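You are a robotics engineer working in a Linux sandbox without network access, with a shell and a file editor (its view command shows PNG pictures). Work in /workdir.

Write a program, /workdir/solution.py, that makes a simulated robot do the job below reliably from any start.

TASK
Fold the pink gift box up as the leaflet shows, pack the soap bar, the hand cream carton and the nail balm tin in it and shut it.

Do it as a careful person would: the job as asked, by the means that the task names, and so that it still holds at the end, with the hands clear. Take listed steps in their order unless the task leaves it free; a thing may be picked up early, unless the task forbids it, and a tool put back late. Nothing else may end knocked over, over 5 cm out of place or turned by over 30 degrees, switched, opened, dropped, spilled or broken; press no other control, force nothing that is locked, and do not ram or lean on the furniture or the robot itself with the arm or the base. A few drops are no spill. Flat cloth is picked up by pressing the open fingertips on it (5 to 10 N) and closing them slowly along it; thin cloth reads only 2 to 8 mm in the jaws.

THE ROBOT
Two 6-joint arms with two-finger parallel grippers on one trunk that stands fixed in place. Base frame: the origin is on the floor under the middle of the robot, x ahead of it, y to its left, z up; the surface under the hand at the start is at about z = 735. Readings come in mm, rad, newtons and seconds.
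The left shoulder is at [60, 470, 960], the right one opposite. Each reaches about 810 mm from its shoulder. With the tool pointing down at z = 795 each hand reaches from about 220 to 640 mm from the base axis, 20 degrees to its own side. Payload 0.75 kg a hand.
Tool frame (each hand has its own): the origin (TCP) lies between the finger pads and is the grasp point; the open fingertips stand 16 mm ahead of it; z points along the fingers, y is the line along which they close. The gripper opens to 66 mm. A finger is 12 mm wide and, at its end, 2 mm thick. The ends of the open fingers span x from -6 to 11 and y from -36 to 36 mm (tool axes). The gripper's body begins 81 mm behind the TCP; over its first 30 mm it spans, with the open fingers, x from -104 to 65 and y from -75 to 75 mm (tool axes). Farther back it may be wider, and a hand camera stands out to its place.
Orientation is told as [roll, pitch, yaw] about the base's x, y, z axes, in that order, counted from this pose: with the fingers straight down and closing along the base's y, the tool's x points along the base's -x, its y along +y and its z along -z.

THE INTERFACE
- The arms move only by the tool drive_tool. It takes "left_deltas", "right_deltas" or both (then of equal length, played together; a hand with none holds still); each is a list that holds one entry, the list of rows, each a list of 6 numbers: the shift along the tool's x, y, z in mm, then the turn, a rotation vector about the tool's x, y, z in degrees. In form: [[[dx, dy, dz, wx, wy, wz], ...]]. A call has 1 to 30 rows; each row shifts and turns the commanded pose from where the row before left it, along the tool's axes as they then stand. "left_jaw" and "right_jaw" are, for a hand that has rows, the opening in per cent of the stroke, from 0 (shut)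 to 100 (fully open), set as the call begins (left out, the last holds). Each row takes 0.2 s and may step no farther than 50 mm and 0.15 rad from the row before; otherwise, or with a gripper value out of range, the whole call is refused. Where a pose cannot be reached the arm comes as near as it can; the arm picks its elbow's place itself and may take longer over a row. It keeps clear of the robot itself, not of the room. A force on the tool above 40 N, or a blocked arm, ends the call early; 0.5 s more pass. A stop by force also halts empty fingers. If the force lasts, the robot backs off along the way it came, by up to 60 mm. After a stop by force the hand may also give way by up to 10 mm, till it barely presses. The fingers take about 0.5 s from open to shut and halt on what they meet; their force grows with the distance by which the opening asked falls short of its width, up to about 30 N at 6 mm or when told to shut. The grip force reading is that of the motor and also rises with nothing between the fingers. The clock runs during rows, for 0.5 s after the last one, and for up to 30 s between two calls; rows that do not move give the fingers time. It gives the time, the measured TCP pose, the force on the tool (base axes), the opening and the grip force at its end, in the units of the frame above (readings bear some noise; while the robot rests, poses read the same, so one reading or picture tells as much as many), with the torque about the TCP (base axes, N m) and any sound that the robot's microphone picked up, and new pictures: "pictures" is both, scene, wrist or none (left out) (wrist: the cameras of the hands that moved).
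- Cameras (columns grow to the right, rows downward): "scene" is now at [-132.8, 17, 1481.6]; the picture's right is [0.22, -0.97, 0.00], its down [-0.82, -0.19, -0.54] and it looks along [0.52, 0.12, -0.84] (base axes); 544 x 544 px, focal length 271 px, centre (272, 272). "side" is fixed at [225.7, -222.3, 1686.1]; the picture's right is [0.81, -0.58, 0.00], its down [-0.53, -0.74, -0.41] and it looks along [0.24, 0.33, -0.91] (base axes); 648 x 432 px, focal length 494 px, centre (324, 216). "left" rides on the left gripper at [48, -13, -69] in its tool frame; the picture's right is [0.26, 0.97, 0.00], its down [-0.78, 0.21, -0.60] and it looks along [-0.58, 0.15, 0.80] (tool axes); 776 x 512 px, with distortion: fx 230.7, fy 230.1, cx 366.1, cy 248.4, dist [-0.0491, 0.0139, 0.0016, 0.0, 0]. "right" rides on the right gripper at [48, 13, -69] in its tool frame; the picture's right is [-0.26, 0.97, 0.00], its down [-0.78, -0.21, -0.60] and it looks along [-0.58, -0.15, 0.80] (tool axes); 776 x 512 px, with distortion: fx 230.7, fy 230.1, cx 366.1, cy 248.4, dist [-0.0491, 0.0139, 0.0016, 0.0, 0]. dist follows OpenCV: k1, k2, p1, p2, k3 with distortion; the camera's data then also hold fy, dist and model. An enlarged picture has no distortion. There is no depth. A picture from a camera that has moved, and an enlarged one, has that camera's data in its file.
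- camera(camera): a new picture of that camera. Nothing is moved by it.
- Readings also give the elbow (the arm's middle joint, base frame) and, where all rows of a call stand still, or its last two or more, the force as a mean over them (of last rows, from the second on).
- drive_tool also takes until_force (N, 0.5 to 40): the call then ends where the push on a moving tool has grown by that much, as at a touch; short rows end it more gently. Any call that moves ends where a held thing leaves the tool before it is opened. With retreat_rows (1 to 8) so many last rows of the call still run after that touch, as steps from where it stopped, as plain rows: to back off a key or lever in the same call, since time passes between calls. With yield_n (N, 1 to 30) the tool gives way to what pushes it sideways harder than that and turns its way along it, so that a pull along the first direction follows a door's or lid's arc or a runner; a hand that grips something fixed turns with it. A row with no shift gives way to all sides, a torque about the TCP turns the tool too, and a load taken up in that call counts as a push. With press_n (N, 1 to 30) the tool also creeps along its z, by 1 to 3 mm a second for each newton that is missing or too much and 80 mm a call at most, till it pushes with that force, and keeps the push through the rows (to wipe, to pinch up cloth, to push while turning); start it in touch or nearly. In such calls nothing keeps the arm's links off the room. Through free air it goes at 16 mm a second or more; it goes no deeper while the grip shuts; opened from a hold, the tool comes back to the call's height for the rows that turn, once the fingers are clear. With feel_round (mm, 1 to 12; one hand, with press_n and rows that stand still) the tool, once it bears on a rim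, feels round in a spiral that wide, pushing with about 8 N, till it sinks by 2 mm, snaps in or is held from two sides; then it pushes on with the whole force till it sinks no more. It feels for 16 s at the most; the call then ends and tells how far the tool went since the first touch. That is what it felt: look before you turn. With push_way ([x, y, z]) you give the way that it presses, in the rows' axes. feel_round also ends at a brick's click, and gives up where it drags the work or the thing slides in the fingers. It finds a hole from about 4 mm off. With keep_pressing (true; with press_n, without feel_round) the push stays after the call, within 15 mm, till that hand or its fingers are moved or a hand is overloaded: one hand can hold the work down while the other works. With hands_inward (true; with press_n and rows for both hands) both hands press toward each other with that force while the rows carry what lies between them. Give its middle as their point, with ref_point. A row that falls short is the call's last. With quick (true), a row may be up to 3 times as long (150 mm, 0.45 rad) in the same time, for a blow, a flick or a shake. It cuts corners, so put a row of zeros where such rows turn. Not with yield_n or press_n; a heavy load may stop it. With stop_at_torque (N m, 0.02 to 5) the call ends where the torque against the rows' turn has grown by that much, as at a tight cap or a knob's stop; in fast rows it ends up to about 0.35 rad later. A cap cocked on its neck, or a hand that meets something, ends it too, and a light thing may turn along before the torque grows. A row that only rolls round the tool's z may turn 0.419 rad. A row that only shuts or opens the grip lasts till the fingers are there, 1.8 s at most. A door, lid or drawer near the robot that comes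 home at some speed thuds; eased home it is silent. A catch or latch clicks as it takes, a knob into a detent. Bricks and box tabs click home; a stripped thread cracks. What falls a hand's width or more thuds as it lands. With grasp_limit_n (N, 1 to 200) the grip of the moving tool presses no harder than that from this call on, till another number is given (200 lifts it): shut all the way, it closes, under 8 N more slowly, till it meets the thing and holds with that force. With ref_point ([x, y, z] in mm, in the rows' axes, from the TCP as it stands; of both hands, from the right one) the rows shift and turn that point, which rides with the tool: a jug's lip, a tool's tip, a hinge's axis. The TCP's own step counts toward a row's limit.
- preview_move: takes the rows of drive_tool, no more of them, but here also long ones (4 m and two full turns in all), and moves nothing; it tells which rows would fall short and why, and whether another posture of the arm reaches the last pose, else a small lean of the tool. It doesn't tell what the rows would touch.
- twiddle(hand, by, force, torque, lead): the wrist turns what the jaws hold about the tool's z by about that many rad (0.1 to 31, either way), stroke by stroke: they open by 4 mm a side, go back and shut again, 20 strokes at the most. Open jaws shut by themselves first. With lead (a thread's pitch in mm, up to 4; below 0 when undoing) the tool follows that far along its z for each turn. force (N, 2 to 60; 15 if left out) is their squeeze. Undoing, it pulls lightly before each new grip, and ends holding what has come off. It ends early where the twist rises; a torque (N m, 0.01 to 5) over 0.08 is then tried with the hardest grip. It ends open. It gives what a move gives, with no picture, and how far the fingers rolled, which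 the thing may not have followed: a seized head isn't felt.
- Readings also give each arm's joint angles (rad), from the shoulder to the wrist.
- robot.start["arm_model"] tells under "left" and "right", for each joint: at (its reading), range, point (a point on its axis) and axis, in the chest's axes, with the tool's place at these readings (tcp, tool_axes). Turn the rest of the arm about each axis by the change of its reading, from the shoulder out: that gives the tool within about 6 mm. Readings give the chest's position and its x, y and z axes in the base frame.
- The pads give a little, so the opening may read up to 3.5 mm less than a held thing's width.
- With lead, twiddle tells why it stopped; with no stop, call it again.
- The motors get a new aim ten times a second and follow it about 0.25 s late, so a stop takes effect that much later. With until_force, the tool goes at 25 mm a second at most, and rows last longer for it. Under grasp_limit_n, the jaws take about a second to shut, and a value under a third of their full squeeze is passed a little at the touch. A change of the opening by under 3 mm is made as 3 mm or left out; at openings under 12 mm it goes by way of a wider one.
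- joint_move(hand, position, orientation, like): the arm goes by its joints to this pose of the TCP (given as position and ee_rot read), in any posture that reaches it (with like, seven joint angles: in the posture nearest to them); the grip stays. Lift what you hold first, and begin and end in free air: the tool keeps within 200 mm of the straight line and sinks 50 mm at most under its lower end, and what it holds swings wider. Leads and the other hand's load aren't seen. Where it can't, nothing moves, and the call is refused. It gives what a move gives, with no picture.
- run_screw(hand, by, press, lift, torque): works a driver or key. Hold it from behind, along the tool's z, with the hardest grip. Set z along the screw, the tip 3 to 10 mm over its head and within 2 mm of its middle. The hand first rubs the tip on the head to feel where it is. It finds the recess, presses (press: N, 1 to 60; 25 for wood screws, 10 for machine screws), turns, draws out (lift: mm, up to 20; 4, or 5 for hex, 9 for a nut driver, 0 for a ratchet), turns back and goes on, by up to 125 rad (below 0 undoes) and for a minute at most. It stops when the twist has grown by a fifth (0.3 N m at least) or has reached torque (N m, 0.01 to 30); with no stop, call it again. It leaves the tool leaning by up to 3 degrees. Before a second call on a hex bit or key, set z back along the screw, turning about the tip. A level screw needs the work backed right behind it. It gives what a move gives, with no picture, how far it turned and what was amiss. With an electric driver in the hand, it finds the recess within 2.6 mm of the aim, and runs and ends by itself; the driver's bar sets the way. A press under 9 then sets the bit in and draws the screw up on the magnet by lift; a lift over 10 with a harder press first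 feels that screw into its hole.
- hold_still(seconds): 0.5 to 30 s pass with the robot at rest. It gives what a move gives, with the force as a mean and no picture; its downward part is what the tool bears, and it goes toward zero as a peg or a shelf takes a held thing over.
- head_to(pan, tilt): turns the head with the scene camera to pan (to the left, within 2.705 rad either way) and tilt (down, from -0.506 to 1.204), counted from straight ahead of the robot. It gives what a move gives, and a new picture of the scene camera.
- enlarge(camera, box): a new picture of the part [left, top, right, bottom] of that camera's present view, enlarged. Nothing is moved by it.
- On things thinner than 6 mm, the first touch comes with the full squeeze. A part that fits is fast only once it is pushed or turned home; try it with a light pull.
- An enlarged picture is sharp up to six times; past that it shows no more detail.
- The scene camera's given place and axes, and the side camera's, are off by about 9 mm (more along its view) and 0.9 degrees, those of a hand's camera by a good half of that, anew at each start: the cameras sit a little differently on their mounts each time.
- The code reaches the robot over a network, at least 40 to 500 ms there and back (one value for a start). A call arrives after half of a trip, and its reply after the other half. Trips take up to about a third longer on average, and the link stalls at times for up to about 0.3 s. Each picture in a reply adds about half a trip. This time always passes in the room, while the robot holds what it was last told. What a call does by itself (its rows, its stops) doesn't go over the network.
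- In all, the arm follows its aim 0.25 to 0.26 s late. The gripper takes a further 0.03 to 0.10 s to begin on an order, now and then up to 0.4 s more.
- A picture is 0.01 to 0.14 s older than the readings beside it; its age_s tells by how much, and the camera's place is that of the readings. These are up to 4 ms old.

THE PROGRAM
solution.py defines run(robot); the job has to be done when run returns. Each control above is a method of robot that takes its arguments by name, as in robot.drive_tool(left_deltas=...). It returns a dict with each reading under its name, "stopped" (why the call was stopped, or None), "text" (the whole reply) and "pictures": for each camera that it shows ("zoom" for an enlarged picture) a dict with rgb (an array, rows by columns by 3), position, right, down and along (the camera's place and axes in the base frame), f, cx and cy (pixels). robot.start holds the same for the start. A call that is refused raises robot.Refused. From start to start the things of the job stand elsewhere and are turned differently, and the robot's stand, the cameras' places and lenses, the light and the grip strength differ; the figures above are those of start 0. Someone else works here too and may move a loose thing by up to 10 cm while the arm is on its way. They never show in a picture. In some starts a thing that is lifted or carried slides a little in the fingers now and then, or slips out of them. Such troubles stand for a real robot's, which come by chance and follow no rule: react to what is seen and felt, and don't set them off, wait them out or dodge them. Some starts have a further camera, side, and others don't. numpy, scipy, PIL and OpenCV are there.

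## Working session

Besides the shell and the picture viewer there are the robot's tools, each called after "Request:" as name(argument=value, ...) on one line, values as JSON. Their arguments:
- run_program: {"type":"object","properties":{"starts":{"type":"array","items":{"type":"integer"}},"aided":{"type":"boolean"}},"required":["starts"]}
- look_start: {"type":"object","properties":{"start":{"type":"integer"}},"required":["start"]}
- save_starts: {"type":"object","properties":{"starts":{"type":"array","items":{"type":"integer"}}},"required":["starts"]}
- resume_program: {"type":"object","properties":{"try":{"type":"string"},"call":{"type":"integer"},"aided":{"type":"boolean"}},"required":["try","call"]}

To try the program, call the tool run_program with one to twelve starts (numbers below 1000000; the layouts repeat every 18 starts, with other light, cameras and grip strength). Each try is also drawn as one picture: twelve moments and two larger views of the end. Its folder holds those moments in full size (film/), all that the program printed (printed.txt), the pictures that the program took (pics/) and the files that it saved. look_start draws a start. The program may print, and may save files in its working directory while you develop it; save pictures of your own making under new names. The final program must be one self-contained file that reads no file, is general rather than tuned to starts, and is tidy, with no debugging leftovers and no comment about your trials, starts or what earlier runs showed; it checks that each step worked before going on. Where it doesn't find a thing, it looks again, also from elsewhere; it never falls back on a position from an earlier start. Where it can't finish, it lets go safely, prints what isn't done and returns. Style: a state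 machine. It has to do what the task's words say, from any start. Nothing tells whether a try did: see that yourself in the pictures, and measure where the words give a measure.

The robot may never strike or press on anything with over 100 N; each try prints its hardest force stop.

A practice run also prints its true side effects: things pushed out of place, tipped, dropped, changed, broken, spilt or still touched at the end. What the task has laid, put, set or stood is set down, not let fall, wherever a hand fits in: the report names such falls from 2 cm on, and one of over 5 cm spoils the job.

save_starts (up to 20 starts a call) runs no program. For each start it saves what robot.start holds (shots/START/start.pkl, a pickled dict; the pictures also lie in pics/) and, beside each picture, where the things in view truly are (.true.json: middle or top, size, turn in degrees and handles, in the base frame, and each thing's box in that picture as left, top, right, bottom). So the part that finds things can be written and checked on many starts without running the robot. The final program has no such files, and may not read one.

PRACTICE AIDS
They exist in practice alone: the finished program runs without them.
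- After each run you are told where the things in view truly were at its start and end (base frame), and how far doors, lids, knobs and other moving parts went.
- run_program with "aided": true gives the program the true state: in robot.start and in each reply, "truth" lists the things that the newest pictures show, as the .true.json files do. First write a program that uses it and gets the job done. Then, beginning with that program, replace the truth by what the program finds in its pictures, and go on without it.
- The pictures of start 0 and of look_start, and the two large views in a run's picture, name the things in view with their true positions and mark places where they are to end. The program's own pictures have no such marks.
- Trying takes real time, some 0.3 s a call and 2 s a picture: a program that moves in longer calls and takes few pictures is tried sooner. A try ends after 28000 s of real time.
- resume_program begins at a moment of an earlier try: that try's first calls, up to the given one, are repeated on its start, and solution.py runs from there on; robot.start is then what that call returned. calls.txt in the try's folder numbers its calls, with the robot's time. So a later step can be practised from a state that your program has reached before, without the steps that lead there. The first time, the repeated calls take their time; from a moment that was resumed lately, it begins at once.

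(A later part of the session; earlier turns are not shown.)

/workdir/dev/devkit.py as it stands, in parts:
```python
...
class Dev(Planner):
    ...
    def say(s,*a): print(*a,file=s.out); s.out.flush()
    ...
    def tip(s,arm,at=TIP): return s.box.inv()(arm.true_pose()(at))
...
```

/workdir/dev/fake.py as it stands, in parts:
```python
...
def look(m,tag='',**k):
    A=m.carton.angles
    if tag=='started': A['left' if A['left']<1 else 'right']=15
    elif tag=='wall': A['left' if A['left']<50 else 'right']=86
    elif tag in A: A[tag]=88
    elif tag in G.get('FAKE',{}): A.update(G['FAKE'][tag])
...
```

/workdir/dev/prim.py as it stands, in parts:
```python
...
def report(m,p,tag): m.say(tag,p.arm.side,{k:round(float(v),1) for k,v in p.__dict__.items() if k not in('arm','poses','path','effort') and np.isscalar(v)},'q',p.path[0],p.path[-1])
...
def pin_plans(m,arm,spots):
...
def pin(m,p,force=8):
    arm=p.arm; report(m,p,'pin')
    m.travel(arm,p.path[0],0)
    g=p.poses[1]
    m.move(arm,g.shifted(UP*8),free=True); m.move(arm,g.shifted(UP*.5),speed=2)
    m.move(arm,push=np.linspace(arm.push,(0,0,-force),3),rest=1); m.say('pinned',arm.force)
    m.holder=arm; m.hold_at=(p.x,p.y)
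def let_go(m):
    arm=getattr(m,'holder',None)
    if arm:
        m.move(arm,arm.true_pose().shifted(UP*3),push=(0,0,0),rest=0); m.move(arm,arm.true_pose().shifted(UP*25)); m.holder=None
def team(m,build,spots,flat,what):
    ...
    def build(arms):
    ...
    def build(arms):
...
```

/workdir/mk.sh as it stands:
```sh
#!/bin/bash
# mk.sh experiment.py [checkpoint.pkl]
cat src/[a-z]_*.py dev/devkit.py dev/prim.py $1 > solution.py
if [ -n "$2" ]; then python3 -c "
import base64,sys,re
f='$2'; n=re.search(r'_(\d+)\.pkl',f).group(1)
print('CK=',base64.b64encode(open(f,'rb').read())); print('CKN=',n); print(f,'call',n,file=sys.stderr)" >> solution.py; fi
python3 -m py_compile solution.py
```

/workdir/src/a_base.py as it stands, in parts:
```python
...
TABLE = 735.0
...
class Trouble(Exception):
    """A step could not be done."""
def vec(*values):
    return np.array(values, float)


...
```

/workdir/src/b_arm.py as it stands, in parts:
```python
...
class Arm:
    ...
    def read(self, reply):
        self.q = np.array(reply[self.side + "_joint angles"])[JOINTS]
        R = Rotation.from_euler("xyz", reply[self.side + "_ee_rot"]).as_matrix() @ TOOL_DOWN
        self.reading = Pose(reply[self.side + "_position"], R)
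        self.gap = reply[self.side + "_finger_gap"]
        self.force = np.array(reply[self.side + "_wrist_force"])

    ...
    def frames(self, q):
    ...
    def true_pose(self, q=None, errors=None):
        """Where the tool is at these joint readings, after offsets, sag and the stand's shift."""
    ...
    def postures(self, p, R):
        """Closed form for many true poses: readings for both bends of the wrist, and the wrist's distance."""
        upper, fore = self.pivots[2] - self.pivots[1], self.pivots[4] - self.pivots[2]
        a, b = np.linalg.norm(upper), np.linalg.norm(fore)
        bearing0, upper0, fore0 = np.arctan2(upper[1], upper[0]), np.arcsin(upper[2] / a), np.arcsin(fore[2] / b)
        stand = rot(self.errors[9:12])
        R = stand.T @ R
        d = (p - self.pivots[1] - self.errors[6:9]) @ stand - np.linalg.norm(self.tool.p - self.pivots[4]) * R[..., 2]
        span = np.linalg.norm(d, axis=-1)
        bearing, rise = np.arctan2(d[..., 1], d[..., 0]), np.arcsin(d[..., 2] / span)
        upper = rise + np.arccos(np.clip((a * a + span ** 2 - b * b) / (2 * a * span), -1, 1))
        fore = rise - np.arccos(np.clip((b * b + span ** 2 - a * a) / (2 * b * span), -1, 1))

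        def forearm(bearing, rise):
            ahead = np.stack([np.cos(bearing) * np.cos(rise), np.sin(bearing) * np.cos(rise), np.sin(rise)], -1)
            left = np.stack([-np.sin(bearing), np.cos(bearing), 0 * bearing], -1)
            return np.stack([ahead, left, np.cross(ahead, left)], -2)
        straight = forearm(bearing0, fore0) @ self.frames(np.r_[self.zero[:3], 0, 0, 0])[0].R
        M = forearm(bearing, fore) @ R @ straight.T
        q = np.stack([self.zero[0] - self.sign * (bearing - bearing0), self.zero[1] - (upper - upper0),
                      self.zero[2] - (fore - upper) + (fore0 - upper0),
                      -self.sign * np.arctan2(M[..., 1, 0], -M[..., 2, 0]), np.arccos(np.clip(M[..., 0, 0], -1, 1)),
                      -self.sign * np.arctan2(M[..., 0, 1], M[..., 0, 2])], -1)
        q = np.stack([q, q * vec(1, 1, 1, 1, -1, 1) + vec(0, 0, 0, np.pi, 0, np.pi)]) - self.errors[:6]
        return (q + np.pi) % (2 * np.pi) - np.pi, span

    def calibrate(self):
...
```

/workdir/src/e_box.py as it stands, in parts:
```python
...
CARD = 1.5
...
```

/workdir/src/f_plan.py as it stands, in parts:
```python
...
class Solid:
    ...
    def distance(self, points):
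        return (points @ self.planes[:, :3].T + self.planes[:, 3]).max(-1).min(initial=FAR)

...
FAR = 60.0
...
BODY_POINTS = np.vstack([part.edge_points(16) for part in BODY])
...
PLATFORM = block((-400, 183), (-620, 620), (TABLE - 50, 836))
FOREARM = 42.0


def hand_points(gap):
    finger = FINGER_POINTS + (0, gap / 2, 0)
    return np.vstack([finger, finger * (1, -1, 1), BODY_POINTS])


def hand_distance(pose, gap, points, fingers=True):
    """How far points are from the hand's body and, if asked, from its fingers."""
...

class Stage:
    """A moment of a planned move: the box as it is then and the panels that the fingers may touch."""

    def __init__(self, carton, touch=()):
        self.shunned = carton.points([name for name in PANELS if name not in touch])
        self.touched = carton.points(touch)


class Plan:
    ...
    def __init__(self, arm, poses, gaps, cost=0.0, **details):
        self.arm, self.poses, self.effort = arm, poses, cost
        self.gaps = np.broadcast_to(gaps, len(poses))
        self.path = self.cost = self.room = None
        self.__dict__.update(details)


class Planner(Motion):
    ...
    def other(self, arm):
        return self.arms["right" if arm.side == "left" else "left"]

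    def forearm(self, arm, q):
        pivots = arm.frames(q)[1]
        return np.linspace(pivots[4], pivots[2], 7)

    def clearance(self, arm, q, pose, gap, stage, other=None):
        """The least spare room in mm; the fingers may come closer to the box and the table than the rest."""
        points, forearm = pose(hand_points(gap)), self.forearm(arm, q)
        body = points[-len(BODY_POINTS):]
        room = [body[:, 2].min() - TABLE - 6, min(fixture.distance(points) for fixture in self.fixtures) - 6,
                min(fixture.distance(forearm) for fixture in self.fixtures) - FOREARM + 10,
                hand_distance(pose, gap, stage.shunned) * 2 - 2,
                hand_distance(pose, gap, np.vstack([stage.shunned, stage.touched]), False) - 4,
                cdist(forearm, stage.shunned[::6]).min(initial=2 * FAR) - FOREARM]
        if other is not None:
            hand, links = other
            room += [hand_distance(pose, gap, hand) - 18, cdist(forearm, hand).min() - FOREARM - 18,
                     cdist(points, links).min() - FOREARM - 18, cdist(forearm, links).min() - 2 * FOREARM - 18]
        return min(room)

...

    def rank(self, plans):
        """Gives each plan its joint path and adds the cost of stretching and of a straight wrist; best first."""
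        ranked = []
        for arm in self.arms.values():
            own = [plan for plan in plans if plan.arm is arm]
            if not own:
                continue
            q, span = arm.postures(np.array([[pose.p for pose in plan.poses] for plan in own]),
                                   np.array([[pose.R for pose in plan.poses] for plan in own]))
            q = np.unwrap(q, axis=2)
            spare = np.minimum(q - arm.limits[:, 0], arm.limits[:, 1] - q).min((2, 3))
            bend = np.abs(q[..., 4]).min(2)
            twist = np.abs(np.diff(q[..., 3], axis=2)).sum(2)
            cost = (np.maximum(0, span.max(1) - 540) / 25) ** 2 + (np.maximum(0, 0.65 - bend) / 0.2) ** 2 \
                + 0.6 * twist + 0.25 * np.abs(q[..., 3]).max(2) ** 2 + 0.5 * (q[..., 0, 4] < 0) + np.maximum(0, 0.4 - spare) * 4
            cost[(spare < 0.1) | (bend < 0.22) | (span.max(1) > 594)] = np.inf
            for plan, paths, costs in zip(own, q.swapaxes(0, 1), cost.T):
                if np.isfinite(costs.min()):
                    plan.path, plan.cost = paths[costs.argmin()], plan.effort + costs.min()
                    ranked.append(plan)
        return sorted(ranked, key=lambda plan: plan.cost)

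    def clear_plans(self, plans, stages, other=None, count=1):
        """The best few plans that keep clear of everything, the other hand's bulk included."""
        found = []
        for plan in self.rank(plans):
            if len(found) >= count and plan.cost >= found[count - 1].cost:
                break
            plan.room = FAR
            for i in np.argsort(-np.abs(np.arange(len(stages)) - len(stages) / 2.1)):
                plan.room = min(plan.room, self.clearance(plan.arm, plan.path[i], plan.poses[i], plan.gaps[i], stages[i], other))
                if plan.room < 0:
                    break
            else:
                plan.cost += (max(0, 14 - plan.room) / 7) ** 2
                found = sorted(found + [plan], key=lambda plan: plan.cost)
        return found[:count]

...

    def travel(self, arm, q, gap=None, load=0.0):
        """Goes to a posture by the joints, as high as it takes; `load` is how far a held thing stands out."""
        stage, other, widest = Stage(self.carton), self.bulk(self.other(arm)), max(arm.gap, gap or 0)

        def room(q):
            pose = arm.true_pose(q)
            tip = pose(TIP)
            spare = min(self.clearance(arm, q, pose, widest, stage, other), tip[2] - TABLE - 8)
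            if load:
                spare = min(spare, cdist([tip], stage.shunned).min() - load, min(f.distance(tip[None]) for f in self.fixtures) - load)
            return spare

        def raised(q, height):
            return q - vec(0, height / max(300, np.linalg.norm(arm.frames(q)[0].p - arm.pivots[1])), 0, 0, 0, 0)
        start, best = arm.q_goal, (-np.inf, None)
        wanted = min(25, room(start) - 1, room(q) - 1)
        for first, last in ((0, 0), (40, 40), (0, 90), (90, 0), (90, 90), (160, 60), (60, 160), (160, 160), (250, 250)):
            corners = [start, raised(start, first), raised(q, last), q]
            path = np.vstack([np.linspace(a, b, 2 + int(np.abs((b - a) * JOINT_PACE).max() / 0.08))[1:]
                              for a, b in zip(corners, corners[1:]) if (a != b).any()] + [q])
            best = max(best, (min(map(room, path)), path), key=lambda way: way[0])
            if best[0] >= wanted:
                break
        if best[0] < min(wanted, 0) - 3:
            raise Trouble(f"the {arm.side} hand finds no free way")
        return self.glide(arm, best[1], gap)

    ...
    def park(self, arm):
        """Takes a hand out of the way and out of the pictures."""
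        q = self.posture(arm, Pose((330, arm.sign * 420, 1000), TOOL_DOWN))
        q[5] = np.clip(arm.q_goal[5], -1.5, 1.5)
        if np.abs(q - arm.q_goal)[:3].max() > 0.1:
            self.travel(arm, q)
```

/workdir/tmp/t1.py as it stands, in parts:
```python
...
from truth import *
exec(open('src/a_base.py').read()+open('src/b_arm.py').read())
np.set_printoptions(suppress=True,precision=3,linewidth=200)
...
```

```bash
cd /workdir; cat dev/prim.py dev/e16.py dev/fake.py
```

```text
def axes_of(z,y):
    z=unit(z); y=unit(y-z*(y@z)); return np.c_[cross(y,z),y,z]
def report(m,p,tag): m.say(tag,p.arm.side,{k:round(float(v),1) for k,v in p.__dict__.items() if k not in('arm','poses','path','effort') and np.isscalar(v)},'q',p.path[0],p.path[-1])
def grip(m,arm): return m.reply[arm.side+'_gripper_force']
def pointing(azimuth,lean): return vec(cosd(azimuth)*sind(lean),sind(azimuth)*sind(lean),-cosd(lean))
SKIN=Solid(finger_corners(1,0,60)).edge_points(1.5)
def skin(finger,gap): return (SKIN+(0,gap/2,0))*(1,finger,1)
def overlap(points,carton,name):
    "how far points stand through a panel from its outer side"
    local=carton.frame(name).inv()(points)
    edges=PANEL_EDGES[name]
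    inside=(local[:,:2]@edges[:,:2].T+edges[:,2]<0).all(1)
    return local[inside,2].max(initial=-FAR)+CARD/2
PANEL_EDGES={n:ConvexHull(p[3]).equations for n,p in PANELS.items()}
def press_on(carton,name,spot,R,finger,gap):
    "the tool pose at which one finger, its tip over `spot`, just touches the panel's outer face"
    frame=carton.frame(name)
    pose=tool_pose(frame(vec(*spot,0)),R,TIP+(0,finger*(gap/2+.4),0))
    return pose.shifted(-frame.R[:,2]*overlap(pose(skin(finger,gap)),carton,name))
def start_wall(m,name):
    s=-1 if name=='left' else 1
    def pose(y,pitch,flip,roll,gap,a=5.5,z=CARD):
        R=turn((0,-s,0),roll)@turn((1,0,0),pitch)@axes_of(-UP,vec(flip*s,0,0))
        down=R.T@-UP
        at=vec(3.5+4.85*np.sign(down[0])*(abs(pitch)>3),-flip*(gap/2-0.4),16)
        return m.carton.pose@tool_pose((s*(86-a),y,z),R,at)
    ROLL=30
    plans=[Plan(arm,[pose(y,pitch,flip,-2,66,9,25),pose(y,pitch,flip,-2,66,9),pose(y,pitch,flip,ROLL/2,56),pose(y,pitch,flip,ROLL,54)],(66,66,56,54),(pitch/20)**2+(y/40)**2,y=y,pitch=pitch,flip=flip)
        for arm in m.arms.values() for y in(-30,0,30) for pitch in range(-36,37,12) for flip in(1,-1)]
    touch=('floor',name,name+' front ear',name+' back ear')
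    stages=[Stage(m.carton.bent({name:a}),touch) for a in(0,0,18,33)]
    p=m.choose(plans,stages,name); report(m,p,name); arm=p.arm
    P=lambda *a,**k:pose(p.y,p.pitch,p.flip,*a,**k)
    def log(t): m.say(t,m.carton.pose.inv()(arm.true_pose()(vec(3.5,-p.flip*arm.gap/2,16))),m.carton.pose.R.T@arm.force,arm.gap,grip(m,arm))
    let_go(m); m.park(m.other(arm))
    m.travel(arm,p.path[0],66)
    m.move(arm,P(-2,66,9,10),free=True)
    m.move(arm,P(-2,66,9,CARD+.5),speed=2)
    m.move(arm,push=np.linspace(arm.push,(0,0,-7),3),rest=1); log('press')
    m.move(arm,P(-2,58),jaw=57,rest=3); log('closed')
    m.move(arm,P(8,57),speed=5)
    m.move(arm,P(ROLL,55),speed=5,jaw=53); log(ROLL)
    m.robot.hold_still(seconds=4)
    m.move(arm,P(ROLL,66),jaw=66,rest=1,push=(0,0,0))
    m.move(arm,P(ROLL,66,9,30))
    look(m,'started')
TIPS=np.vstack([finger_corners(1,0)[:4],finger_corners(-1,0)[:4]])
def pin_plans(m,arm,spots):
    plans=[]
    for lean in(0,15,27,38,48):
        for az in range(0,360,30) if lean else(0,):
          for yaw in range(0,360,45):
            R=axes_of(pointing(az,lean),vec(cosd(yaw),sind(yaw),0))
            at=TIPS[(TIPS@R.T)[:,2].argmin()]
            for x,y,c in spots:
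                g=m.carton.pose@tool_pose((x,y,CARD),R,at)
                plans.append(Plan(arm,[g.shifted(UP*25),g],0,(lean/40)**2+c,x=x,y=y,lean=lean,az=az,yaw=yaw))
    return plans
def pin(m,p,force=8):
    arm=p.arm; report(m,p,'pin')
    m.travel(arm,p.path[0],0)
    g=p.poses[1]
    m.move(arm,g.shifted(UP*8),free=True); m.move(arm,g.shifted(UP*.5),speed=2)
    m.move(arm,push=np.linspace(arm.push,(0,0,-force),3),rest=1); m.say('pinned',arm.force)
    m.holder=arm; m.hold_at=(p.x,p.y)
def let_go(m):
    arm=getattr(m,'holder',None)
    if arm:
        m.move(arm,arm.true_pose().shifted(UP*3),push=(0,0,0),rest=0); m.move(arm,arm.true_pose().shifted(UP*25)); m.holder=None
def team(m,build,spots,flat,what):
    "build(arms) -> plans, stages"
    import time; t0=time.process_time()
    plans,stages=build(list(m.arms.values()))
    holder=getattr(m,'holder',None)
    best={arm:m.clear_plans([p for p in plans if p.arm is arm],stages,count=12) for arm in m.arms.values()}
    cands=sorted([p for ps in best.values() for p in ps[::3]],key=lambda p:p.cost)
    if not cands: raise Trouble('no hand for '+what)
    low=cands[0].cost
    moving=Stage(m.carton,flat); moving.shunned=np.vstack([moving.shunned]+[np.vstack([s.touched,s.shunned])[i%2::2] for i,s in enumerate(stages)]); 
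    moving.shunned=moving.shunned[moving.shunned[:,2]>TABLE+CARD]
    if holder and any(np.hypot(x-m.hold_at[0],y-m.hold_at[1])<1 for x,y,c in spots) and m.clearance(holder,holder.q,holder.true_pose(),holder.gap,moving)>0:
        keep=m.clear_plans([p for p in plans if p.arm is not holder],stages,m.bulk(holder))
        if keep and keep[0].cost<low+3: report(m,keep[0],what+' (kept)'); return keep[0]
    pairs=[]; pins={arm:pin_plans(m,arm,spots) for arm in m.arms.values()}
    for p in cands:
        if pairs and p.cost>min(c for c,_ in pairs): break
        h=m.clear_plans(pins[m.other(p.arm)],[moving,moving],m.swept(p))
        if h: pairs.append((p.cost+h[0].cost*.5,copy.copy(h[0])))
    if not pairs: raise Trouble('no hold for '+what)
    h=min(pairs,key=lambda x:x[0])[1]; worker=m.other(h.arm)
    m.say('planning',round(time.process_time()-t0,1))
    let_go(m); m.park(worker); pin(m,h)
    look(m,'held')
    plans,stages=build([worker])
    p=m.choose(plans,stages,what,m.bulk(h.arm)); report(m,p,what); return p
import copy
FLOOR_SPOTS=[(x,y,0) for x in(-60,-20,20,60) for y in(-35,0,35)]
def push_wall(m,name,top=144,hold=10):
    s=-1 if name=='left' else 1; gap=30
    def build(arms):
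        c=m.carton; a0=c.angles[name]; plans=[]
        angles=[a0,a0,a0,30,50,72,95,120,top]
        states=[c.bent({name:a}) for a in angles]
        for lean in(12,22,32,42):
          for skew in(-60,-40,-20,0,20,40,60):
            for twist in(-25,0,25):
              for flip in(1,-1):
                R=c.pose.R@axes_of(pointing(90+90*s+skew,lean),flip*s*vec(cosd(twist),sind(twist),0))
                inward=-s*c.pose.R[:,0]
                corners=finger_corners(flip,gap,20); tip,rise=corners[:4]@R.T,(corners[4:]-corners[:4])@R.T/20
                k=((tip+10*rise)@(inward+UP)).argmax()
                ramp=np.degrees(np.arctan2(-rise[k]@inward,rise[k,2]))
                if ramp<5: continue
                depth=(52.5*sind(a0)-2-(tip[k,2]-tip[:,2].min()))/rise[k,2]
                at=R.T@(tip[k]+depth*rise[k])
                def edge(c,bias): return tool_pose(c.frame(name)(vec(s*(138.5-bias),0,-CARD/2)),R,at)
                out=edge(c,0).shifted(-7*inward)
                poses=[out.shifted(UP*25),out]+[edge(st,3) for st in states[2:5]]+[press_on(st,name,(s*127,0),R,flip,gap) for st in states[5:]]
                for y in(-35,0,35):
                    ps=[p.shifted(c.pose.R[:,1]*y) for p in poses]
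                    plans+=[Plan(arm,ps,gap,(max(0,30-ramp)/15)**2+(skew/60)**2+(twist/30)**2+(y/50)**2,y=y,lean=lean,skew=skew,twist=twist,flip=flip,ramp=ramp) for arm in arms]
        return plans,[Stage(st,(name,name+' front ear',name+' back ear')) for st in states]
    p=team(m,build,FLOOR_SPOTS,('floor',),name); arm=p.arm
    m.travel(arm,p.path[0],gap)
    m.move(arm,p.poses[1].shifted(UP*6),free=True); m.move(arm,p.poses[1],speed=3); m.move(arm,p.poses[2],speed=3)
    m.move(arm,*p.poses[3:5],speed=4); m.move(arm,*p.poses[5:],speed=6)
    m.robot.hold_still(seconds=hold); m.say(m.carton.pose.R.T@arm.force); wshot(m,arm,'top')
    m.move(arm,*p.poses[-2:-5:-1],speed=10)
    m.move(arm,p.poses[-4].shifted(UP*45))
    look(m,'wall')
def backing(pose,carton,name,finger):
    "the gap at which the other finger just touches the outer face of a panel; pose is that of shut fingers"
    along=abs(pose.R[:,1]@carton.frame(name).R[:,2])
    return overlap(pose(skin(-finger,0)),carton,name)/along
def wrap_ear(m,name,top=148,hold=10):
    wall=PANELS[name][0]; s=-1 if wall=='left' else 1; e=-1 if 'front' in name else 1
    def build(arms):
        c=m.carton; plans=[]; a0=c.angles[name]
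        angles=[a0-14,a0-14,a0+20,50,80,105,128,top,top]
        states=[c.bent({name:a}) for a in angles]
        W=c.frame(wall).R; n,h=W[:,2],s*W[:,0]; along=c.pose.R[:,1]
        for pitch in(-40,-30,-15,0,15,30,40):
          for roll in(-20,-10,0,10,20):
            for flip in(1,-1):
                R=turn(along,roll)@turn(n,pitch)@axes_of(-h,flip*n)
                shut=[press_on(st,name,(s*115,e*(57.2+r)),R,flip,0) for st,r in zip(states,(36,36,36,36,36,38,44,46,46))]
                gaps=[backing(p,c,wall,flip) for p in shut[-3:]]
                if min(gaps)<0: continue
                wide=gaps[0]+4
                gaps=[0,0,wide/3,wide*2/3,wide,wide,wide,gaps[1],gaps[1]]
                poses=[p.shifted(-flip*R[:,1]*g/2) for p,g in zip(shut,gaps)]
                poses[0]=poses[0].shifted(-R[:,2]*45); poses[-1]=poses[-1].shifted(-R[:,2]*45)
                plans+=[Plan(arm,poses,gaps,(pitch/30)**2+(roll/12)**2,pitch=pitch,roll=roll,flip=flip,gap=gaps[-1],wide=wide) for arm in arms]
        return plans,[Stage(st,(name,wall)) for st in states]
    p=team(m,build,FLOOR_SPOTS+[(x,-150,1) for x in(-60,0,60)],('floor','front','rim','inner'),name); arm=p.arm
    m.travel(arm,p.path[0],0)
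    m.move(arm,p.poses[1],speed=10,free=True)
    for pose,g in zip(p.poses[2:5],p.gaps[2:5]): m.move(arm,pose,speed=7,jaw=g,rest=0)
    m.move(arm,*p.poses[5:7],speed=7,rest=0)
    m.move(arm,p.poses[7],speed=7,jaw=p.gaps[7])
    m.robot.hold_still(seconds=hold); wshot(m,arm,'top')
    m.move(arm,p.poses[6],speed=10,jaw=p.gaps[6],rest=0)
    m.move(arm,p.poses[6].shifted(-p.poses[6].R[:,2]*45),speed=12)
    look(m,name)
def run(robot):
    m=resume(robot)
    for w in('left','right'):
        start_wall(m,w); push_wall(m,w); m.dump(w)
    for e in('left front','left back','right back','right front'):
        wrap_ear(m,e+' ear'); m.dump(e.replace(' ',''))
# dry run of solution.py against a kinematic stand-in
import sys,pickle,numpy as np,os
sys.path.insert(0,'/workdir/tmp'); from truth import start
os.makedirs('/tmp/fake',exist_ok=True); src=open('/workdir/solution.py').read(); os.chdir('/tmp/fake')
G={'__name__':'sol'}; exec(compile(src,'/workdir/solution.py','exec'),G)
class Fake:
    class Refused(Exception): pass
    def __init__(s,i): s.start=start(i)
    def __getattr__(s,k): return lambda **kw:{}
def play(self,paths,pushes=None,jaws=None,rest=1,free=False,**o):
    for a,p in paths.items():
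        if len(p): a.q=np.array(p[-1]); a.q_goal=a.q.copy()
    for a,g in (jaws or {}).items(): a.gap=g
    self.reply={'left_gripper_force':0,'right_gripper_force':0,'text':''}
    return True
G['Motion'].play=play; G['wshot']=lambda *a,**k:{}
def look(m,tag='',**k):
    A=m.carton.angles
    if tag=='started': A['left' if A['left']<1 else 'right']=15
    elif tag=='wall': A['left' if A['left']<50 else 'right']=86
    elif tag in A: A[tag]=88
    elif tag in G.get('FAKE',{}): A.update(G['FAKE'][tag])
G['look']=look
try: G['run'](Fake(int(sys.argv[1])))
finally: print(open('out.txt').read())
```

```bash
cd /workdir; cat sheet.py; ls runs; ls runs/016_start5 runs/016_start5/pics | head -40; cat tmp/truth.py; ls tmp
```

```text
import sys,glob,cv2,numpy as np
# sheet.py pattern [cols] [slice] [width]
R=sorted(glob.glob('/workdir/runs/*'))[-1]
pat=sys.argv[1] if len(sys.argv)>1 else 'zoom'
F=sorted(glob.glob(pat if '/' in pat else R+f'/pics/*{pat}.png')); cols=int(sys.argv[2]) if len(sys.argv)>2 else 3
if len(sys.argv)>3 and sys.argv[3]!='-': F=eval('F['+sys.argv[3]+']') if ':' in sys.argv[3] else [F[int(i)] for i in sys.argv[3].split(',')]
W=int(sys.argv[4]) if len(sys.argv)>4 else 1320//cols
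ims=[]
for f in F:
    im=cv2.imread(f); im=cv2.resize(im,(W,int(W*im.shape[0]/im.shape[1])),interpolation=cv2.INTER_AREA); cv2.putText(im,f.split('/')[-1][:-4],(3,16),0,0.55,(255,0,0),2); ims.append(im)
H=max(i.shape[0] for i in ims); ims=[np.vstack([i,np.zeros((H-i.shape[0],W,3),np.uint8)]) for i in ims]
while len(ims)%cols: ims.append(ims[0]*0)
cv2.imwrite('/workdir/tmp/a.png',np.vstack([np.hstack(ims[i:i+cols]) for i in range(0,len(ims),cols)]))
002_start0
003_start0
004_start2
005_start2
005_start5
006_start0
007_start5
008_start2
008_start5
009_start5
010_start5
011_start5
012_start5
013_start5
014_start5
015_start5
016_start5
017_start5
runs/016_start5:
calls.txt
ck_left_34.pkl
ck_w70_49.pkl
film
film.png
out.txt
pics
printed.txt
solution.py

runs/016_start5/pics:
044_left.json
044_left.png
048_zoom.json
048_zoom.png
056_zoom.json
056_zoom.png
063_left.json
063_left.png
066_left.json
066_left.png
068_left.json
068_left.png
070_left.json
070_left.png
073_left.json
073_left.png
075_left.json
075_left.png
078_left.json
078_left.png
082_left.json
082_left.png
084_left.json
084_left.png
087_left.json
087_left.png
089_left.json
089_left.png
import json,glob,pickle,numpy as np
def truth(i):
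    T={}
    for f in sorted(glob.glob(f'/workdir/shots/{i}/pics/*.true.json')):
        for t in json.load(open(f))['things']: T[t['name']]=t
    return T
def start(i): return pickle.load(open(f'/workdir/shots/{i}/start.pkl','rb'))
H.npy
a.png
an1.py
an2.py
an3.py
an4.py
an5.py
an6.py
an7.py
b.png
fing.py
flat.py
lay.py
m0.png
m1.png
poses.npy
t1.py
truth.py
views.pkl
viz.py
```

View /workdir/start0/pics/000_side.png

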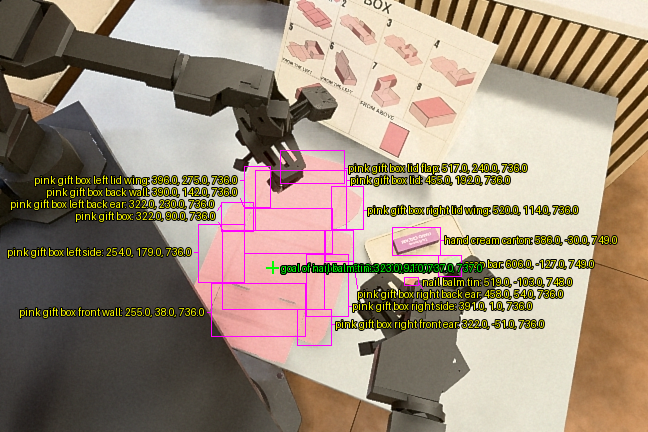

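```bash
cd /workdir; python3 - <<'E'
import re
s=open('src/b_arm.py').read()
s=s.replace('''        """Closed form for many true poses: readings for both bends of the wrist, and the wrist's distance."""''','''        """Closed form for many true poses: readings for both bends of the wrist, the wrist's distance, the elbow."""''')
s=s.replace('''        return (q + np.pi) % (2 * np.pi) - np.pi, span
''','''        elbow = self.pivots[1] + a * forearm(bearing, upper)[..., 0, :]
        return (q + np.pi) % (2 * np.pi) - np.pi, span, elbow
''')
open('src/b_arm.py','w').write(s)
s=open('src/f_plan.py').read()
s=s.replace('''FOREARM = 42.0
''','''FOREARM = 38.0
BALLS = np.array([(3, 1, 6, 12), (3, 4, -16, 18), (0, 10, -44, 26), (3, -1, 6, 12), (3, -4, -16, 18), (0, -10, -44, 26),
                  (0, 52, -100, 34), (0, -52, -100, 34), (0, 0, -100, 44), (45, 0, -84, 35), (-55, 0, -115, 38),
                  (-92, 0, -115, 38), (0, 0, -150, 44), (0, 0, -200, 44)], float)
RADII = np.r_[BALLS[:, 3], [FOREARM] * 6]


def balls(p, R, gap, elbow):
    """The middles of the balls that cover a hand and its forearm, for one pose or for many."""
    spread = np.sign(BALLS[:, 1]) * (np.arange(len(BALLS)) < 6) * np.asarray(gap, float)[..., None] / 2
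    hand = p[..., None, :] + (BALLS[:, :3] + spread[..., None] * vec(0, 1, 0)) @ R.swapaxes(-1, -2)
    wrist = hand[..., -1:, :]
    return np.concatenate([hand, wrist + (elbow[..., None, :] - wrist) * np.linspace(1 / 6, 1, 6)[:, None]], -2)


def apart(many, one):
    """The room between each of many sets of balls and all of some others."""
    one = one.reshape(-1, len(RADII), 3)
    gaps = cdist(many.reshape(-1, 3), one.reshape(-1, 3)) - np.tile(RADII, len(one))
    return (gaps.min(1).reshape(len(many), -1, len(RADII)) - RADII).min((1, 2))
''')
s=s.replace('''    def forearm(self, arm, q):
        pivots = arm.frames(q)[1]
        return np.linspace(pivots[4], pivots[2], 7)

''','')
a=s.index('    def clearance('); b=s.index('    def rank(')
s=s[:a]+'''    def clearance(self, pose, gap, forearm, stage):
        """The least spare room in mm; the fingers may come closer to the box and the table than the rest."""
        points = pose(hand_points(gap))
        return min(points[-len(BODY_POINTS):, 2].min() - TABLE - 6,
                   min(fixture.distance(points) for fixture in self.fixtures) - 6,
                   min(fixture.distance(forearm) for fixture in self.fixtures) - FOREARM + 5,
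                   hand_distance(pose, gap, stage.shunned) * 2 - 2,
                   hand_distance(pose, gap, stage.everything, False) - 4,
                   cdist(forearm, stage.everything[::6]).min(initial=2 * FAR) - FOREARM)

    def bulk(self, arm, q=None, gap=None):
        pose, pivots, _ = arm.frames((arm.q if q is None else q) + arm.errors[:6])
        return balls(pose.p, pose.R, arm.gap if gap is None else gap, pivots[2])

'''+s[b:]
s=s.replace('''        self.touched = carton.points(touch)
''','''        self.everything = np.vstack([self.shunned, carton.points(touch)])
''')
s=s.replace("self.path = self.cost = self.room = None","self.path = self.bulk = self.cost = self.room = None")
s=s.replace('''            q, span = arm.postures(np.array([[pose.p for pose in plan.poses] for plan in own]),
                                   np.array([[pose.R for pose in plan.poses] for plan in own]))
''','''            p = np.array([[pose.p for pose in plan.poses] for plan in own])
            R = np.array([[pose.R for pose in plan.poses] for plan in own])
            q, span, elbow = arm.postures(p, R)
            bulks = balls(p, R, np.array([plan.gaps for plan in own]), elbow)
''')
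s=s.replace('''            for plan, paths, costs in zip(own, q.swapaxes(0, 1), cost.T):
                if np.isfinite(costs.min()):
                    plan.path, plan.cost = paths[costs.argmin()], plan.effort + costs.min()
''','''            for plan, paths, bulk, costs in zip(own, q.swapaxes(0, 1), bulks, cost.T):
                if np.isfinite(costs.min()):
                    plan.path, plan.bulk, plan.cost = paths[costs.argmin()], bulk, plan.effort + costs.min()
''')
a=s.index('    def clear_plans('); b=s.index('    def travel(')
s=s[:a]+'''    def fits(self, plan, stages):
        """Whether a plan keeps clear of the box and the furniture; a tight one costs more."""
        if plan.room is None:
            plan.room = FAR
            for i in np.argsort(-np.abs(np.arange(len(stages)) - len(stages) / 2.1)):
                plan.room = min(plan.room, self.clearance(plan.poses[i], plan.gaps[i], plan.bulk[i, -7:], stages[i]))
                if plan.room < 0:
                    return False
            plan.cost += (max(0, 14 - plan.room) / 7) ** 2
        return plan.room >= 0

    def best(self, plans, stages, other=None, count=1):
        """The best few plans that keep clear of everything, the other hand's bulk included."""
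        plans, found = self.rank(plans), []
        if other is not None and plans:
            for plan, cost in zip(plans, crowding(apart(np.array([plan.bulk for plan in plans]), other))):
                plan.cost += cost
        for plan in sorted(plans, key=lambda plan: plan.cost):
            if plan.cost >= (found[count - 1].cost if len(found) >= count else np.inf):
                break
            if self.fits(plan, stages):
                found = sorted(found + [plan], key=lambda plan: plan.cost)
        return found[:count]

    def choose(self, plans, stages, what, other=None):
        found = self.best(plans, stages, other)
        if not found:
            raise Trouble(f"no hand can get at {what}")
        return found[0]

    def pair(self, works, holds, stages):
        """The best plan of work together with a plan for the other hand to hold the box meanwhile."""
        best = (np.inf, None, None)
        for arm in self.arms.values():
            own = [hold for hold in holds if hold.arm is not arm]
            if not own:
                continue
            bulks = np.array([hold.bulk[-1] for hold in own])
            for work in (work for work in works if work.arm is arm):
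                if work.cost >= best[0]:
                    break
                extra = work.cost + crowding(apart(bulks, work.bulk))
                costs = extra + 0.5 * np.array([hold.cost for hold in own])
                for i in np.argsort(costs):
                    if costs[i] >= best[0]:
                        break
                    if self.fits(own[i], stages) and extra[i] + 0.5 * own[i].cost < best[0]:
                        best = (extra[i] + 0.5 * own[i].cost, work, own[i])
        return best

'''+s[b:]
s=s.replace('''class Stage:''','''def crowding(room):
    return np.where(room < 8, np.inf, (np.maximum(0, 40 - room) / 16) ** 2)


class Stage:''')
s=s.replace('''            spare = min(self.clearance(arm, q, pose, widest, stage, other), tip[2] - TABLE - 8)
''','''            bulk = self.bulk(arm, q, widest)
            spare = min(self.clearance(pose, widest, bulk[-7:], stage), apart(bulk[None], other)[0] - 5, tip[2] - TABLE - 8)
''')
open('src/f_plan.py','w').write(s)
s=open('dev/prim.py').read()
a=s.index('def team('); b=s.index('import copy')
s=s[:a]+'''def team(m,build,spots,flat,what):
    "build(arms) -> plans, stages"
    import time; t0=time.process_time()
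    plans,stages=build(list(m.arms.values()))
    holder=getattr(m,'holder',None)
    works=[p for arm in m.arms.values() for p in m.best([p for p in plans if p.arm is arm],stages,count=16)]
    if not works: raise Trouble('no hand for '+what)
    moving=Stage(m.carton,flat); moving.shunned=np.vstack([moving.shunned]+[s.everything[i%2::2] for i,s in enumerate(stages)]); 
    moving.everything=moving.shunned=moving.shunned[moving.shunned[:,2]>TABLE+CARD+1]
    t1=time.process_time()
    cost,p,h=m.pair(works,m.rank([p for arm in m.arms.values() for p in pin_plans(m,arm,spots)]),[moving,moving])
    m.say('planning',round(t1-t0,1),round(time.process_time()-t1,1),'cost',cost)
    if holder and any(np.hypot(x-m.hold_at[0],y-m.hold_at[1])<1 for x,y,c in spots) and m.clearance(holder.true_pose(),holder.gap,m.bulk(holder)[-7:],moving)>0:
        keep=m.best([q for q in build([m.other(holder)])[0]],stages,m.bulk(holder))
        if keep and keep[0].cost<cost+2: report(m,keep[0],what+' (kept)'); return keep[0]
    if h is None: raise Trouble('no hold for '+what)
    worker=p.arm
    let_go(m); m.park(worker); pin(m,h)
    look(m,'held')
    plans,stages=build([worker])
    p=m.choose(plans,stages,what,m.bulk(h.arm)); report(m,p,what); m.say('apart',apart(p.bulk[None],m.bulk(h.arm))); return p
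'''+s[b:]
s=s.replace("FLOOR_SPOTS+[(x,-150,1) for x in(-60,0,60)],('floor','front','rim','inner')","[(x,y,0) for x in(-50,0,50) for y in(-145,-90,0,90,150)],('floor','front','rim','inner','back','lid','left wing','right wing','flap')")
s=s.replace("'path','effort')","'path','effort','bulk')")
open('dev/prim.py','w').write(s)
E
./mk.sh dev/e16.py runs/009_start5/ck_cal_23.pkl; time python3 dev/fake.py 5 2>&1 | cut -c1-260
```

```text
left left {'cost': 0.4, 'room': 27.0, 'y': 0.0, 'pitch': 0.0, 'flip': 1.0} q [0.9 0.5 1.9 0.1 0.8 1.2] [ 1.   0.9  1.2 -0.1  1.5  1.4]
press [-76.6  -0.    2. ] [1.  2.2 0.1] 66 0
closed [-80.6  -0.    1.5] [1.  2.2 0.1] 57 0
30 [-81.   -0.    1.8] [1.  2.2 0.1] 53 0
planning 0.6 0.9 cost 0.964245363409165
pin right {'cost': 0.2, 'room': 27.0, 'x': 60.0, 'y': -35.0, 'lean': 15.0, 'az': 210.0, 'yaw': 0.0} q [ 0.9  0.7  1.4  0.3  0.9 -2.6] [ 0.9  0.8  1.4  0.3  0.9 -2.6]
pinned [ 3.   0.3 -0.1]
left left {'cost': 0.9, 'room': 27.0, 'y': 0.0, 'lean': 32.0, 'skew': -40.0, 'twist': 0.0, 'flip': 1.0, 'ramp': 28.7} q [0.6 0.5 2.1 1.  0.7 0.3] [0.7 0.6 1.8 0.9 0.7 0.5]
apart [39.]
[1.  2.2 0.1]
right right {'cost': 1.4, 'room': 19.0, 'y': 0.0, 'pitch': 12.0, 'flip': 1.0} q [ 1.   0.7  1.6 -0.2  0.7 -2.3] [ 1.1  1.   1.1 -0.6  1.3 -2.1]
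press [76.6  4.7  3. ] [ 0.7  2.9 -0.1] 66 0
closed [80.6  4.7  2.5] [ 0.7  2.9 -0.1] 57 0
30 [80.5  4.7  2.7] [ 0.7  2.9 -0.1] 53 0
planning 0.4 2.3 cost 0.6862066259243995
pin left {'cost': 0.4, 'room': 10.8, 'x': -60.0, 'y': 35.0, 'lean': 15.0, 'az': 270.0, 'yaw': 270.0} q [0.8 0.7 1.4 0.3 1.1 2.6] [0.8 0.8 1.4 0.3 1.1 2.6]
pinned [ 2.4 -0.2  0.1]
right right {'cost': 0.4, 'room': 26.6, 'y': 0.0, 'lean': 42.0, 'skew': 0.0, 'twist': 0.0, 'flip': -1.0, 'ramp': 47.4} q [ 0.6  0.7  1.7  1.   0.8 -0.4] [ 0.8  0.8  1.5  1.   0.7 -0.2]
apart [37.]
[ 0.7  2.9 -0.1]
planning 0.5 2.4 cost 4.119528386765258
pin right {'cost': 1.9, 'room': 13.1, 'x': 50.0, 'y': 90.0, 'lean': 15.0, 'az': 120.0, 'yaw': 90.0} q [ 0.9  1.   0.9 -0.1  0.9  2.3] [ 0.9  1.   0.9 -0.1  0.9  2.3]
pinned [ 3.   0.3 -0.1]
left front ear left {'cost': 3.4, 'room': 5.8, 'pitch': -15.0, 'roll': 0.0, 'flip': 1.0, 'gap': 30.9, 'wide': 45.9} q [ 1.   0.4  1.9  0.4  0.9 -2.1] [ 0.8  0.5  1.7  0.4  1.  -2.1]
apart [19.5]
planning 0.4 1.0 cost 0.10827982089734041
pin right {'cost': 0.2, 'room': 12.8, 'x': 50.0, 'y': -90.0, 'lean': 15.0, 'az': 240.0, 'yaw': 90.0} q [1.  0.7 1.4 0.2 1.  2.2] [1.  0.8 1.4 0.2 1.  2.2]
pinned [ 3.   0.3 -0.1]
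left back ear left {'cost': 0.0, 'room': 27.0, 'pitch': 0.0, 'roll': 0.0, 'flip': -1.0, 'gap': 29.1, 'wide': 43.8} q [0.7 0.5 1.7 0.1 0.9 1. ] [0.9 0.5 1.7 0.1 0.9 1.2]
apart [45.]
planning 0.4 0.9 cost 0.7441901705566489
pin left {'cost': 0.1, 'room': 19.7, 'x': -50.0, 'y': 150.0, 'lean': 15.0, 'az': 30.0, 'yaw': 270.0} q [0.7 0.7 1.5 0.1 0.7 2.6] [0.7 0.7 1.5 0.1 0.6 2.6]
pinned [ 2.4 -0.2  0.1]
right back ear right {'cost': 0.7, 'room': 27.0, 'pitch': -15.0, 'roll': 0.0, 'flip': -1.0, 'gap': 31.6, 'wide': 47.1} q [ 0.9  0.7  1.3 -0.2  0.8 -2.5] [ 1.   0.6  1.5 -0.2  0.8 -2.3]
apart [45.2]
planning 0.4 1.5 cost 0.05218767124598843
right front ear (kept) right {'cost': 0.0, 'room': 22.7, 'pitch': 0.0, 'roll': 0.0, 'flip': -1.0, 'gap': 29.1, 'wide': 43.8} q [ 1.   0.4  1.8  0.   0.8 -2.4] [ 1.   0.7  1.4  0.   1.  -2.4]
runs/009_start5/ck_cal_23.pkl call 23

real	0m17.428s
user	0m14.945s
sys	0m2.008s
```

Request:
resume_program(try="009_start5", call=23, aided=true)

```text
start 5: the program crashed; ended at 216 s after 60 calls; force stops 0; side effects: gift box is still touched; picture: runs/018_start5/film.png
truly, at the start (base frame, mm): pink gift box middle [344.0, 34.0, 736.0], turned -71.0 degrees; soap bar middle [568.0, -235.0, 749.0], turned 152.0 degrees; pink gift box inside top [345.0, 34.0, 737.0], turned -71.0 degrees; hand cream carton middle [470.0, -223.0, 749.0], turned -126.0 degrees; nail balm tin middle [517.0, -309.0, 748.0], turned 146.0 degrees; gift goods tray middle [513.0, -252.0, 739.0], turned 146.0 degrees; pink gift box back wall middle [425.0, 62.0, 736.0], turned to -0.0 degrees (shut 90.0, open 0.0); pink gift box front wall middle [263.0, 6.0, 736.0], turned to -0.0 degrees (shut 90.0, open 0.0); pink gift box left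 side middle [307.0, 140.0, 736.0], turned to -0.0 degrees (shut 90.0, open 0.0); pink gift box wall top middle [236.0, -4.0, 736.0], turned to -0.0 degrees (shut 90.0, open 0.0); pink gift box left back ear middle [387.0, 167.0, 736.0], turned to 0.0 degrees (shut 90.0, open 0.0); pink gift box right side middle [380.0, -72.0, 736.0], turned to -0.0 degrees (shut 90.0, open 0.0); pink gift box left front ear middle [225.0, 111.0, 736.0], turned to -0.0 degrees (shut 90.0, open 0.0); pink gift box right back ear middle [460.0, -44.0, 736.0], turned to 0.0 degrees (shut 90.0, open 0.0); pink gift box inner wall middle [209.0, -13.0, 736.0], turned to -0.0 degrees (shut 90.0, open 0.0); pink gift box right front ear middle [298.0, -100.0, 736.0], turned to -0.0 degrees (shut 90.0, open 0.0)
truly, at the end (base frame, mm): pink gift box middle [349.0, 33.0, 736.0], turned -71.0 degrees; soap bar middle [568.0, -235.0, 749.0], turned 152.0 degrees; pink gift box inside top [350.0, 34.0, 737.0], turned -71.0 degrees; hand cream carton middle [470.0, -223.0, 749.0], turned -126.0 degrees; nail balm tin middle [517.0, -309.0, 748.0], turned 146.0 degrees; pink gift box left side middle [313.0, 139.0, 736.0], turned to 0.6 degrees (shut 90.0, open 0.0); pink gift box left back ear middle [393.0, 166.0, 736.0], turned to 0.0 degrees (shut 90.0, open 0.0); pink gift box back wall middle [430.0, 61.0, 736.0], turned to 0.0 degrees (shut 90.0, open 0.0); pink gift box right side middle [384.0, -73.0, 739.0], turned to 7.5 degrees (shut 90.0, open 0.0); pink gift box right back ear middle [465.0, -45.0, 739.0], turned to 0.2 degrees (shut 90.0, open 0.0); pink gift box right front ear middle [302.0, -100.0, 739.0], turned to 0.1 degrees (shut 90.0, open 0.0); pink gift box left front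 ear middle [231.0, 111.0, 736.0], turned to 0.1 degrees (shut 90.0, open 0.0); pink gift box front wall middle [267.0, 6.0, 736.0], turned to 0.0 degrees (shut 90.0, open 0.0); pink gift box left lid wing middle [478.0, 185.0, 736.0], turned to 0.0 degrees (shut 90.0, open 0.0); pink gift box lid middle [507.0, 87.0, 736.0], turned to -0.0 degrees (shut 90.0, open 0.0); pink gift box wall top middle [241.0, -3.0, 736.0], turned to -0.0 degrees (shut 90.0, open 0.0)
truly, parts that move: pink gift box back wall turns from 90 (shut) to 0 (open) degrees: -0 at the start, -0 to -0 on the way, 0 at the end; pink gift box front wall turns from 90 (shut) to 0 (open) degrees: -0 at the start, -0 to 0.1 on the way, 0 at the end; pink gift box left side turns from 90 (shut) to 0 (open) degrees: -0 at the start, -0 to 0.6 on the way, 0.6 at the end; pink gift box wall top turns from 90 (shut) to 0 (open) degrees: -0 at the start, -0 to -0 on the way, -0 at the end; pink gift box left back ear turns from 90 (shut) to 0 (open) degrees: 0 at the start, 0 to 0 on the way, 0 at the end; pink gift box right side turns from 90 (shut) to 0 (open) degrees: -0 at the start, -0 to 35.8 on the way, 7.5 at the end; pink gift box left front ear turns from 90 (shut) to 0 (open) degrees: -0 at the start, -0 to 0.1 on the way, 0.1 at the end; pink gift box right back ear turns from 90 (shut) to 0 (open) degrees: 0 at the start, 0 to 0.2 on the way, 0.2 at the end
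Traceback (most recent call last):
  File "solution.py", line 1075, in run
    wrap_ear(m,e+' ear'); m.dump(e.replace(' ',''))
    ~~~~~~~~^^^^^^^^^^^^
  File "solution.py", line 1060, in wrap_ear
    p=team(m,build,[(x,y,0) for x in(-50,0,50) for y in(-145,-90,0,90,150)],('floor','front','rim','inner','back','lid','left wing','right wing','flap'),name); arm=p.arm
  File "solution.py", line 986, in team
    if not works: raise Trouble('no hand for '+what)
                  ^^^^^^^^^^^^^^^^^^^^^^^^^^^^^^^^^^
<run_path>.Trouble: no hand for left front ear
```

```bash
cd /workdir; cut -c1-250 $(ls -d runs/*|tail -1)/out.txt; python3 sheet.py zoom 4
```

```text
left left {'cost': 0.4, 'room': 27.0, 'y': 0.0, 'pitch': 0.0, 'flip': 1.0} q [0.9 0.5 1.9 0.1 0.8 1.2] [ 1.   0.9  1.2 -0.1  1.5  1.4]
press [-77.4  -0.8   2.6] [-1.  -0.5 16.2] 66.0 0.1
closed [-83.   -0.8   2.2] [-6.1 -2.6 17.1] 58.0 2.0
30 [-80.3   0.4   3.4] [-3.5 -1.8 12.6] 50.8 0.1
started | moved [1.9 1. ] -0.2 tilt 0 {'left': 0.6}
planning 0.4 0.7 cost 0.9651367403368648
pin right {'cost': 0.2, 'room': 27.0, 'x': 60.0, 'y': -35.0, 'lean': 15.0, 'az': 210.0, 'yaw': 0.0} q [ 0.9  0.7  1.4  0.3  0.9 -2.6] [ 0.9  0.8  1.4  0.3  0.9 -2.6]
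pinned [-2.1 -1.8 14. ]
held | moved [-1.5  1.4] -0.2 tilt 0 {'left': 0.6}
left left {'cost': 0.9, 'room': 27.0, 'y': 0.0, 'lean': 32.0, 'skew': -40.0, 'twist': 0.0, 'flip': 1.0, 'ramp': 28.7} q [0.6 0.5 2.1 1.  0.7 0.2] [0.7 0.6 1.7 0.9 0.8 0.5]
apart [40.2]
[-1.6 -0.4  0.8]
top | ([346.0, 34.0, 736.0], -71.0, 0) {'left': 0.6}
wall | moved [0. 0.] -0.0 tilt 0 {'left': 0.6}
right right {'cost': 1.5, 'room': 20.9, 'y': 0.0, 'pitch': 12.0, 'flip': 1.0} q [ 1.   0.7  1.6 -0.2  0.7 -2.3] [ 1.1  1.   1.1 -0.6  1.3 -2.1]
press [75.2  6.1  3.4] [ 1.7 -0.7 10.8] 66.0 0.1
closed [81.8  7.2  3. ] [ 3.4 -5.2 10.2] 58.4 2.7
30 [81.7  7.5  3. ] [ 4.3 -3.7 12.8] 54.8 4.7
started | moved [-1.2  1. ] 0.2 tilt 0 {'left': 0.6, 'right': 15.7}
planning 0.4 0.9 cost 0.3407289608818471
pin left {'cost': 0.2, 'room': 27.0, 'x': -60.0, 'y': 35.0, 'lean': 15.0, 'az': 330.0, 'yaw': 135.0} q [0.8 0.6 1.7 0.4 0.8 0.1] [0.8 0.7 1.7 0.4 0.7 0.1]
pinned [-0.6  1.9 10.7]
held | moved [2.4 0.9] -0.2 tilt 0 {'left': 0.6, 'right': 15.7}
right right {'cost': 0.2, 'room': 27.0, 'y': 0.0, 'lean': 32.0, 'skew': 0.0, 'twist': 0.0, 'flip': -1.0, 'ramp': 37.4} q [ 0.7  0.7  1.7  0.7  0.7 -0.1] [0.8 0.8 1.4 0.7 0.7 0.1]
apart [42.2]
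[ 0.9 -2.9  1.5]
top | ([349.0, 33.0, 736.0], -71.0, 0) {'left': 0.6, 'right': 7.5, 'right back ear': 0.2}
wall | moved [-0.  -0.1] -0.0 tilt 0 {'left': 0.6, 'right': 7.5}
```

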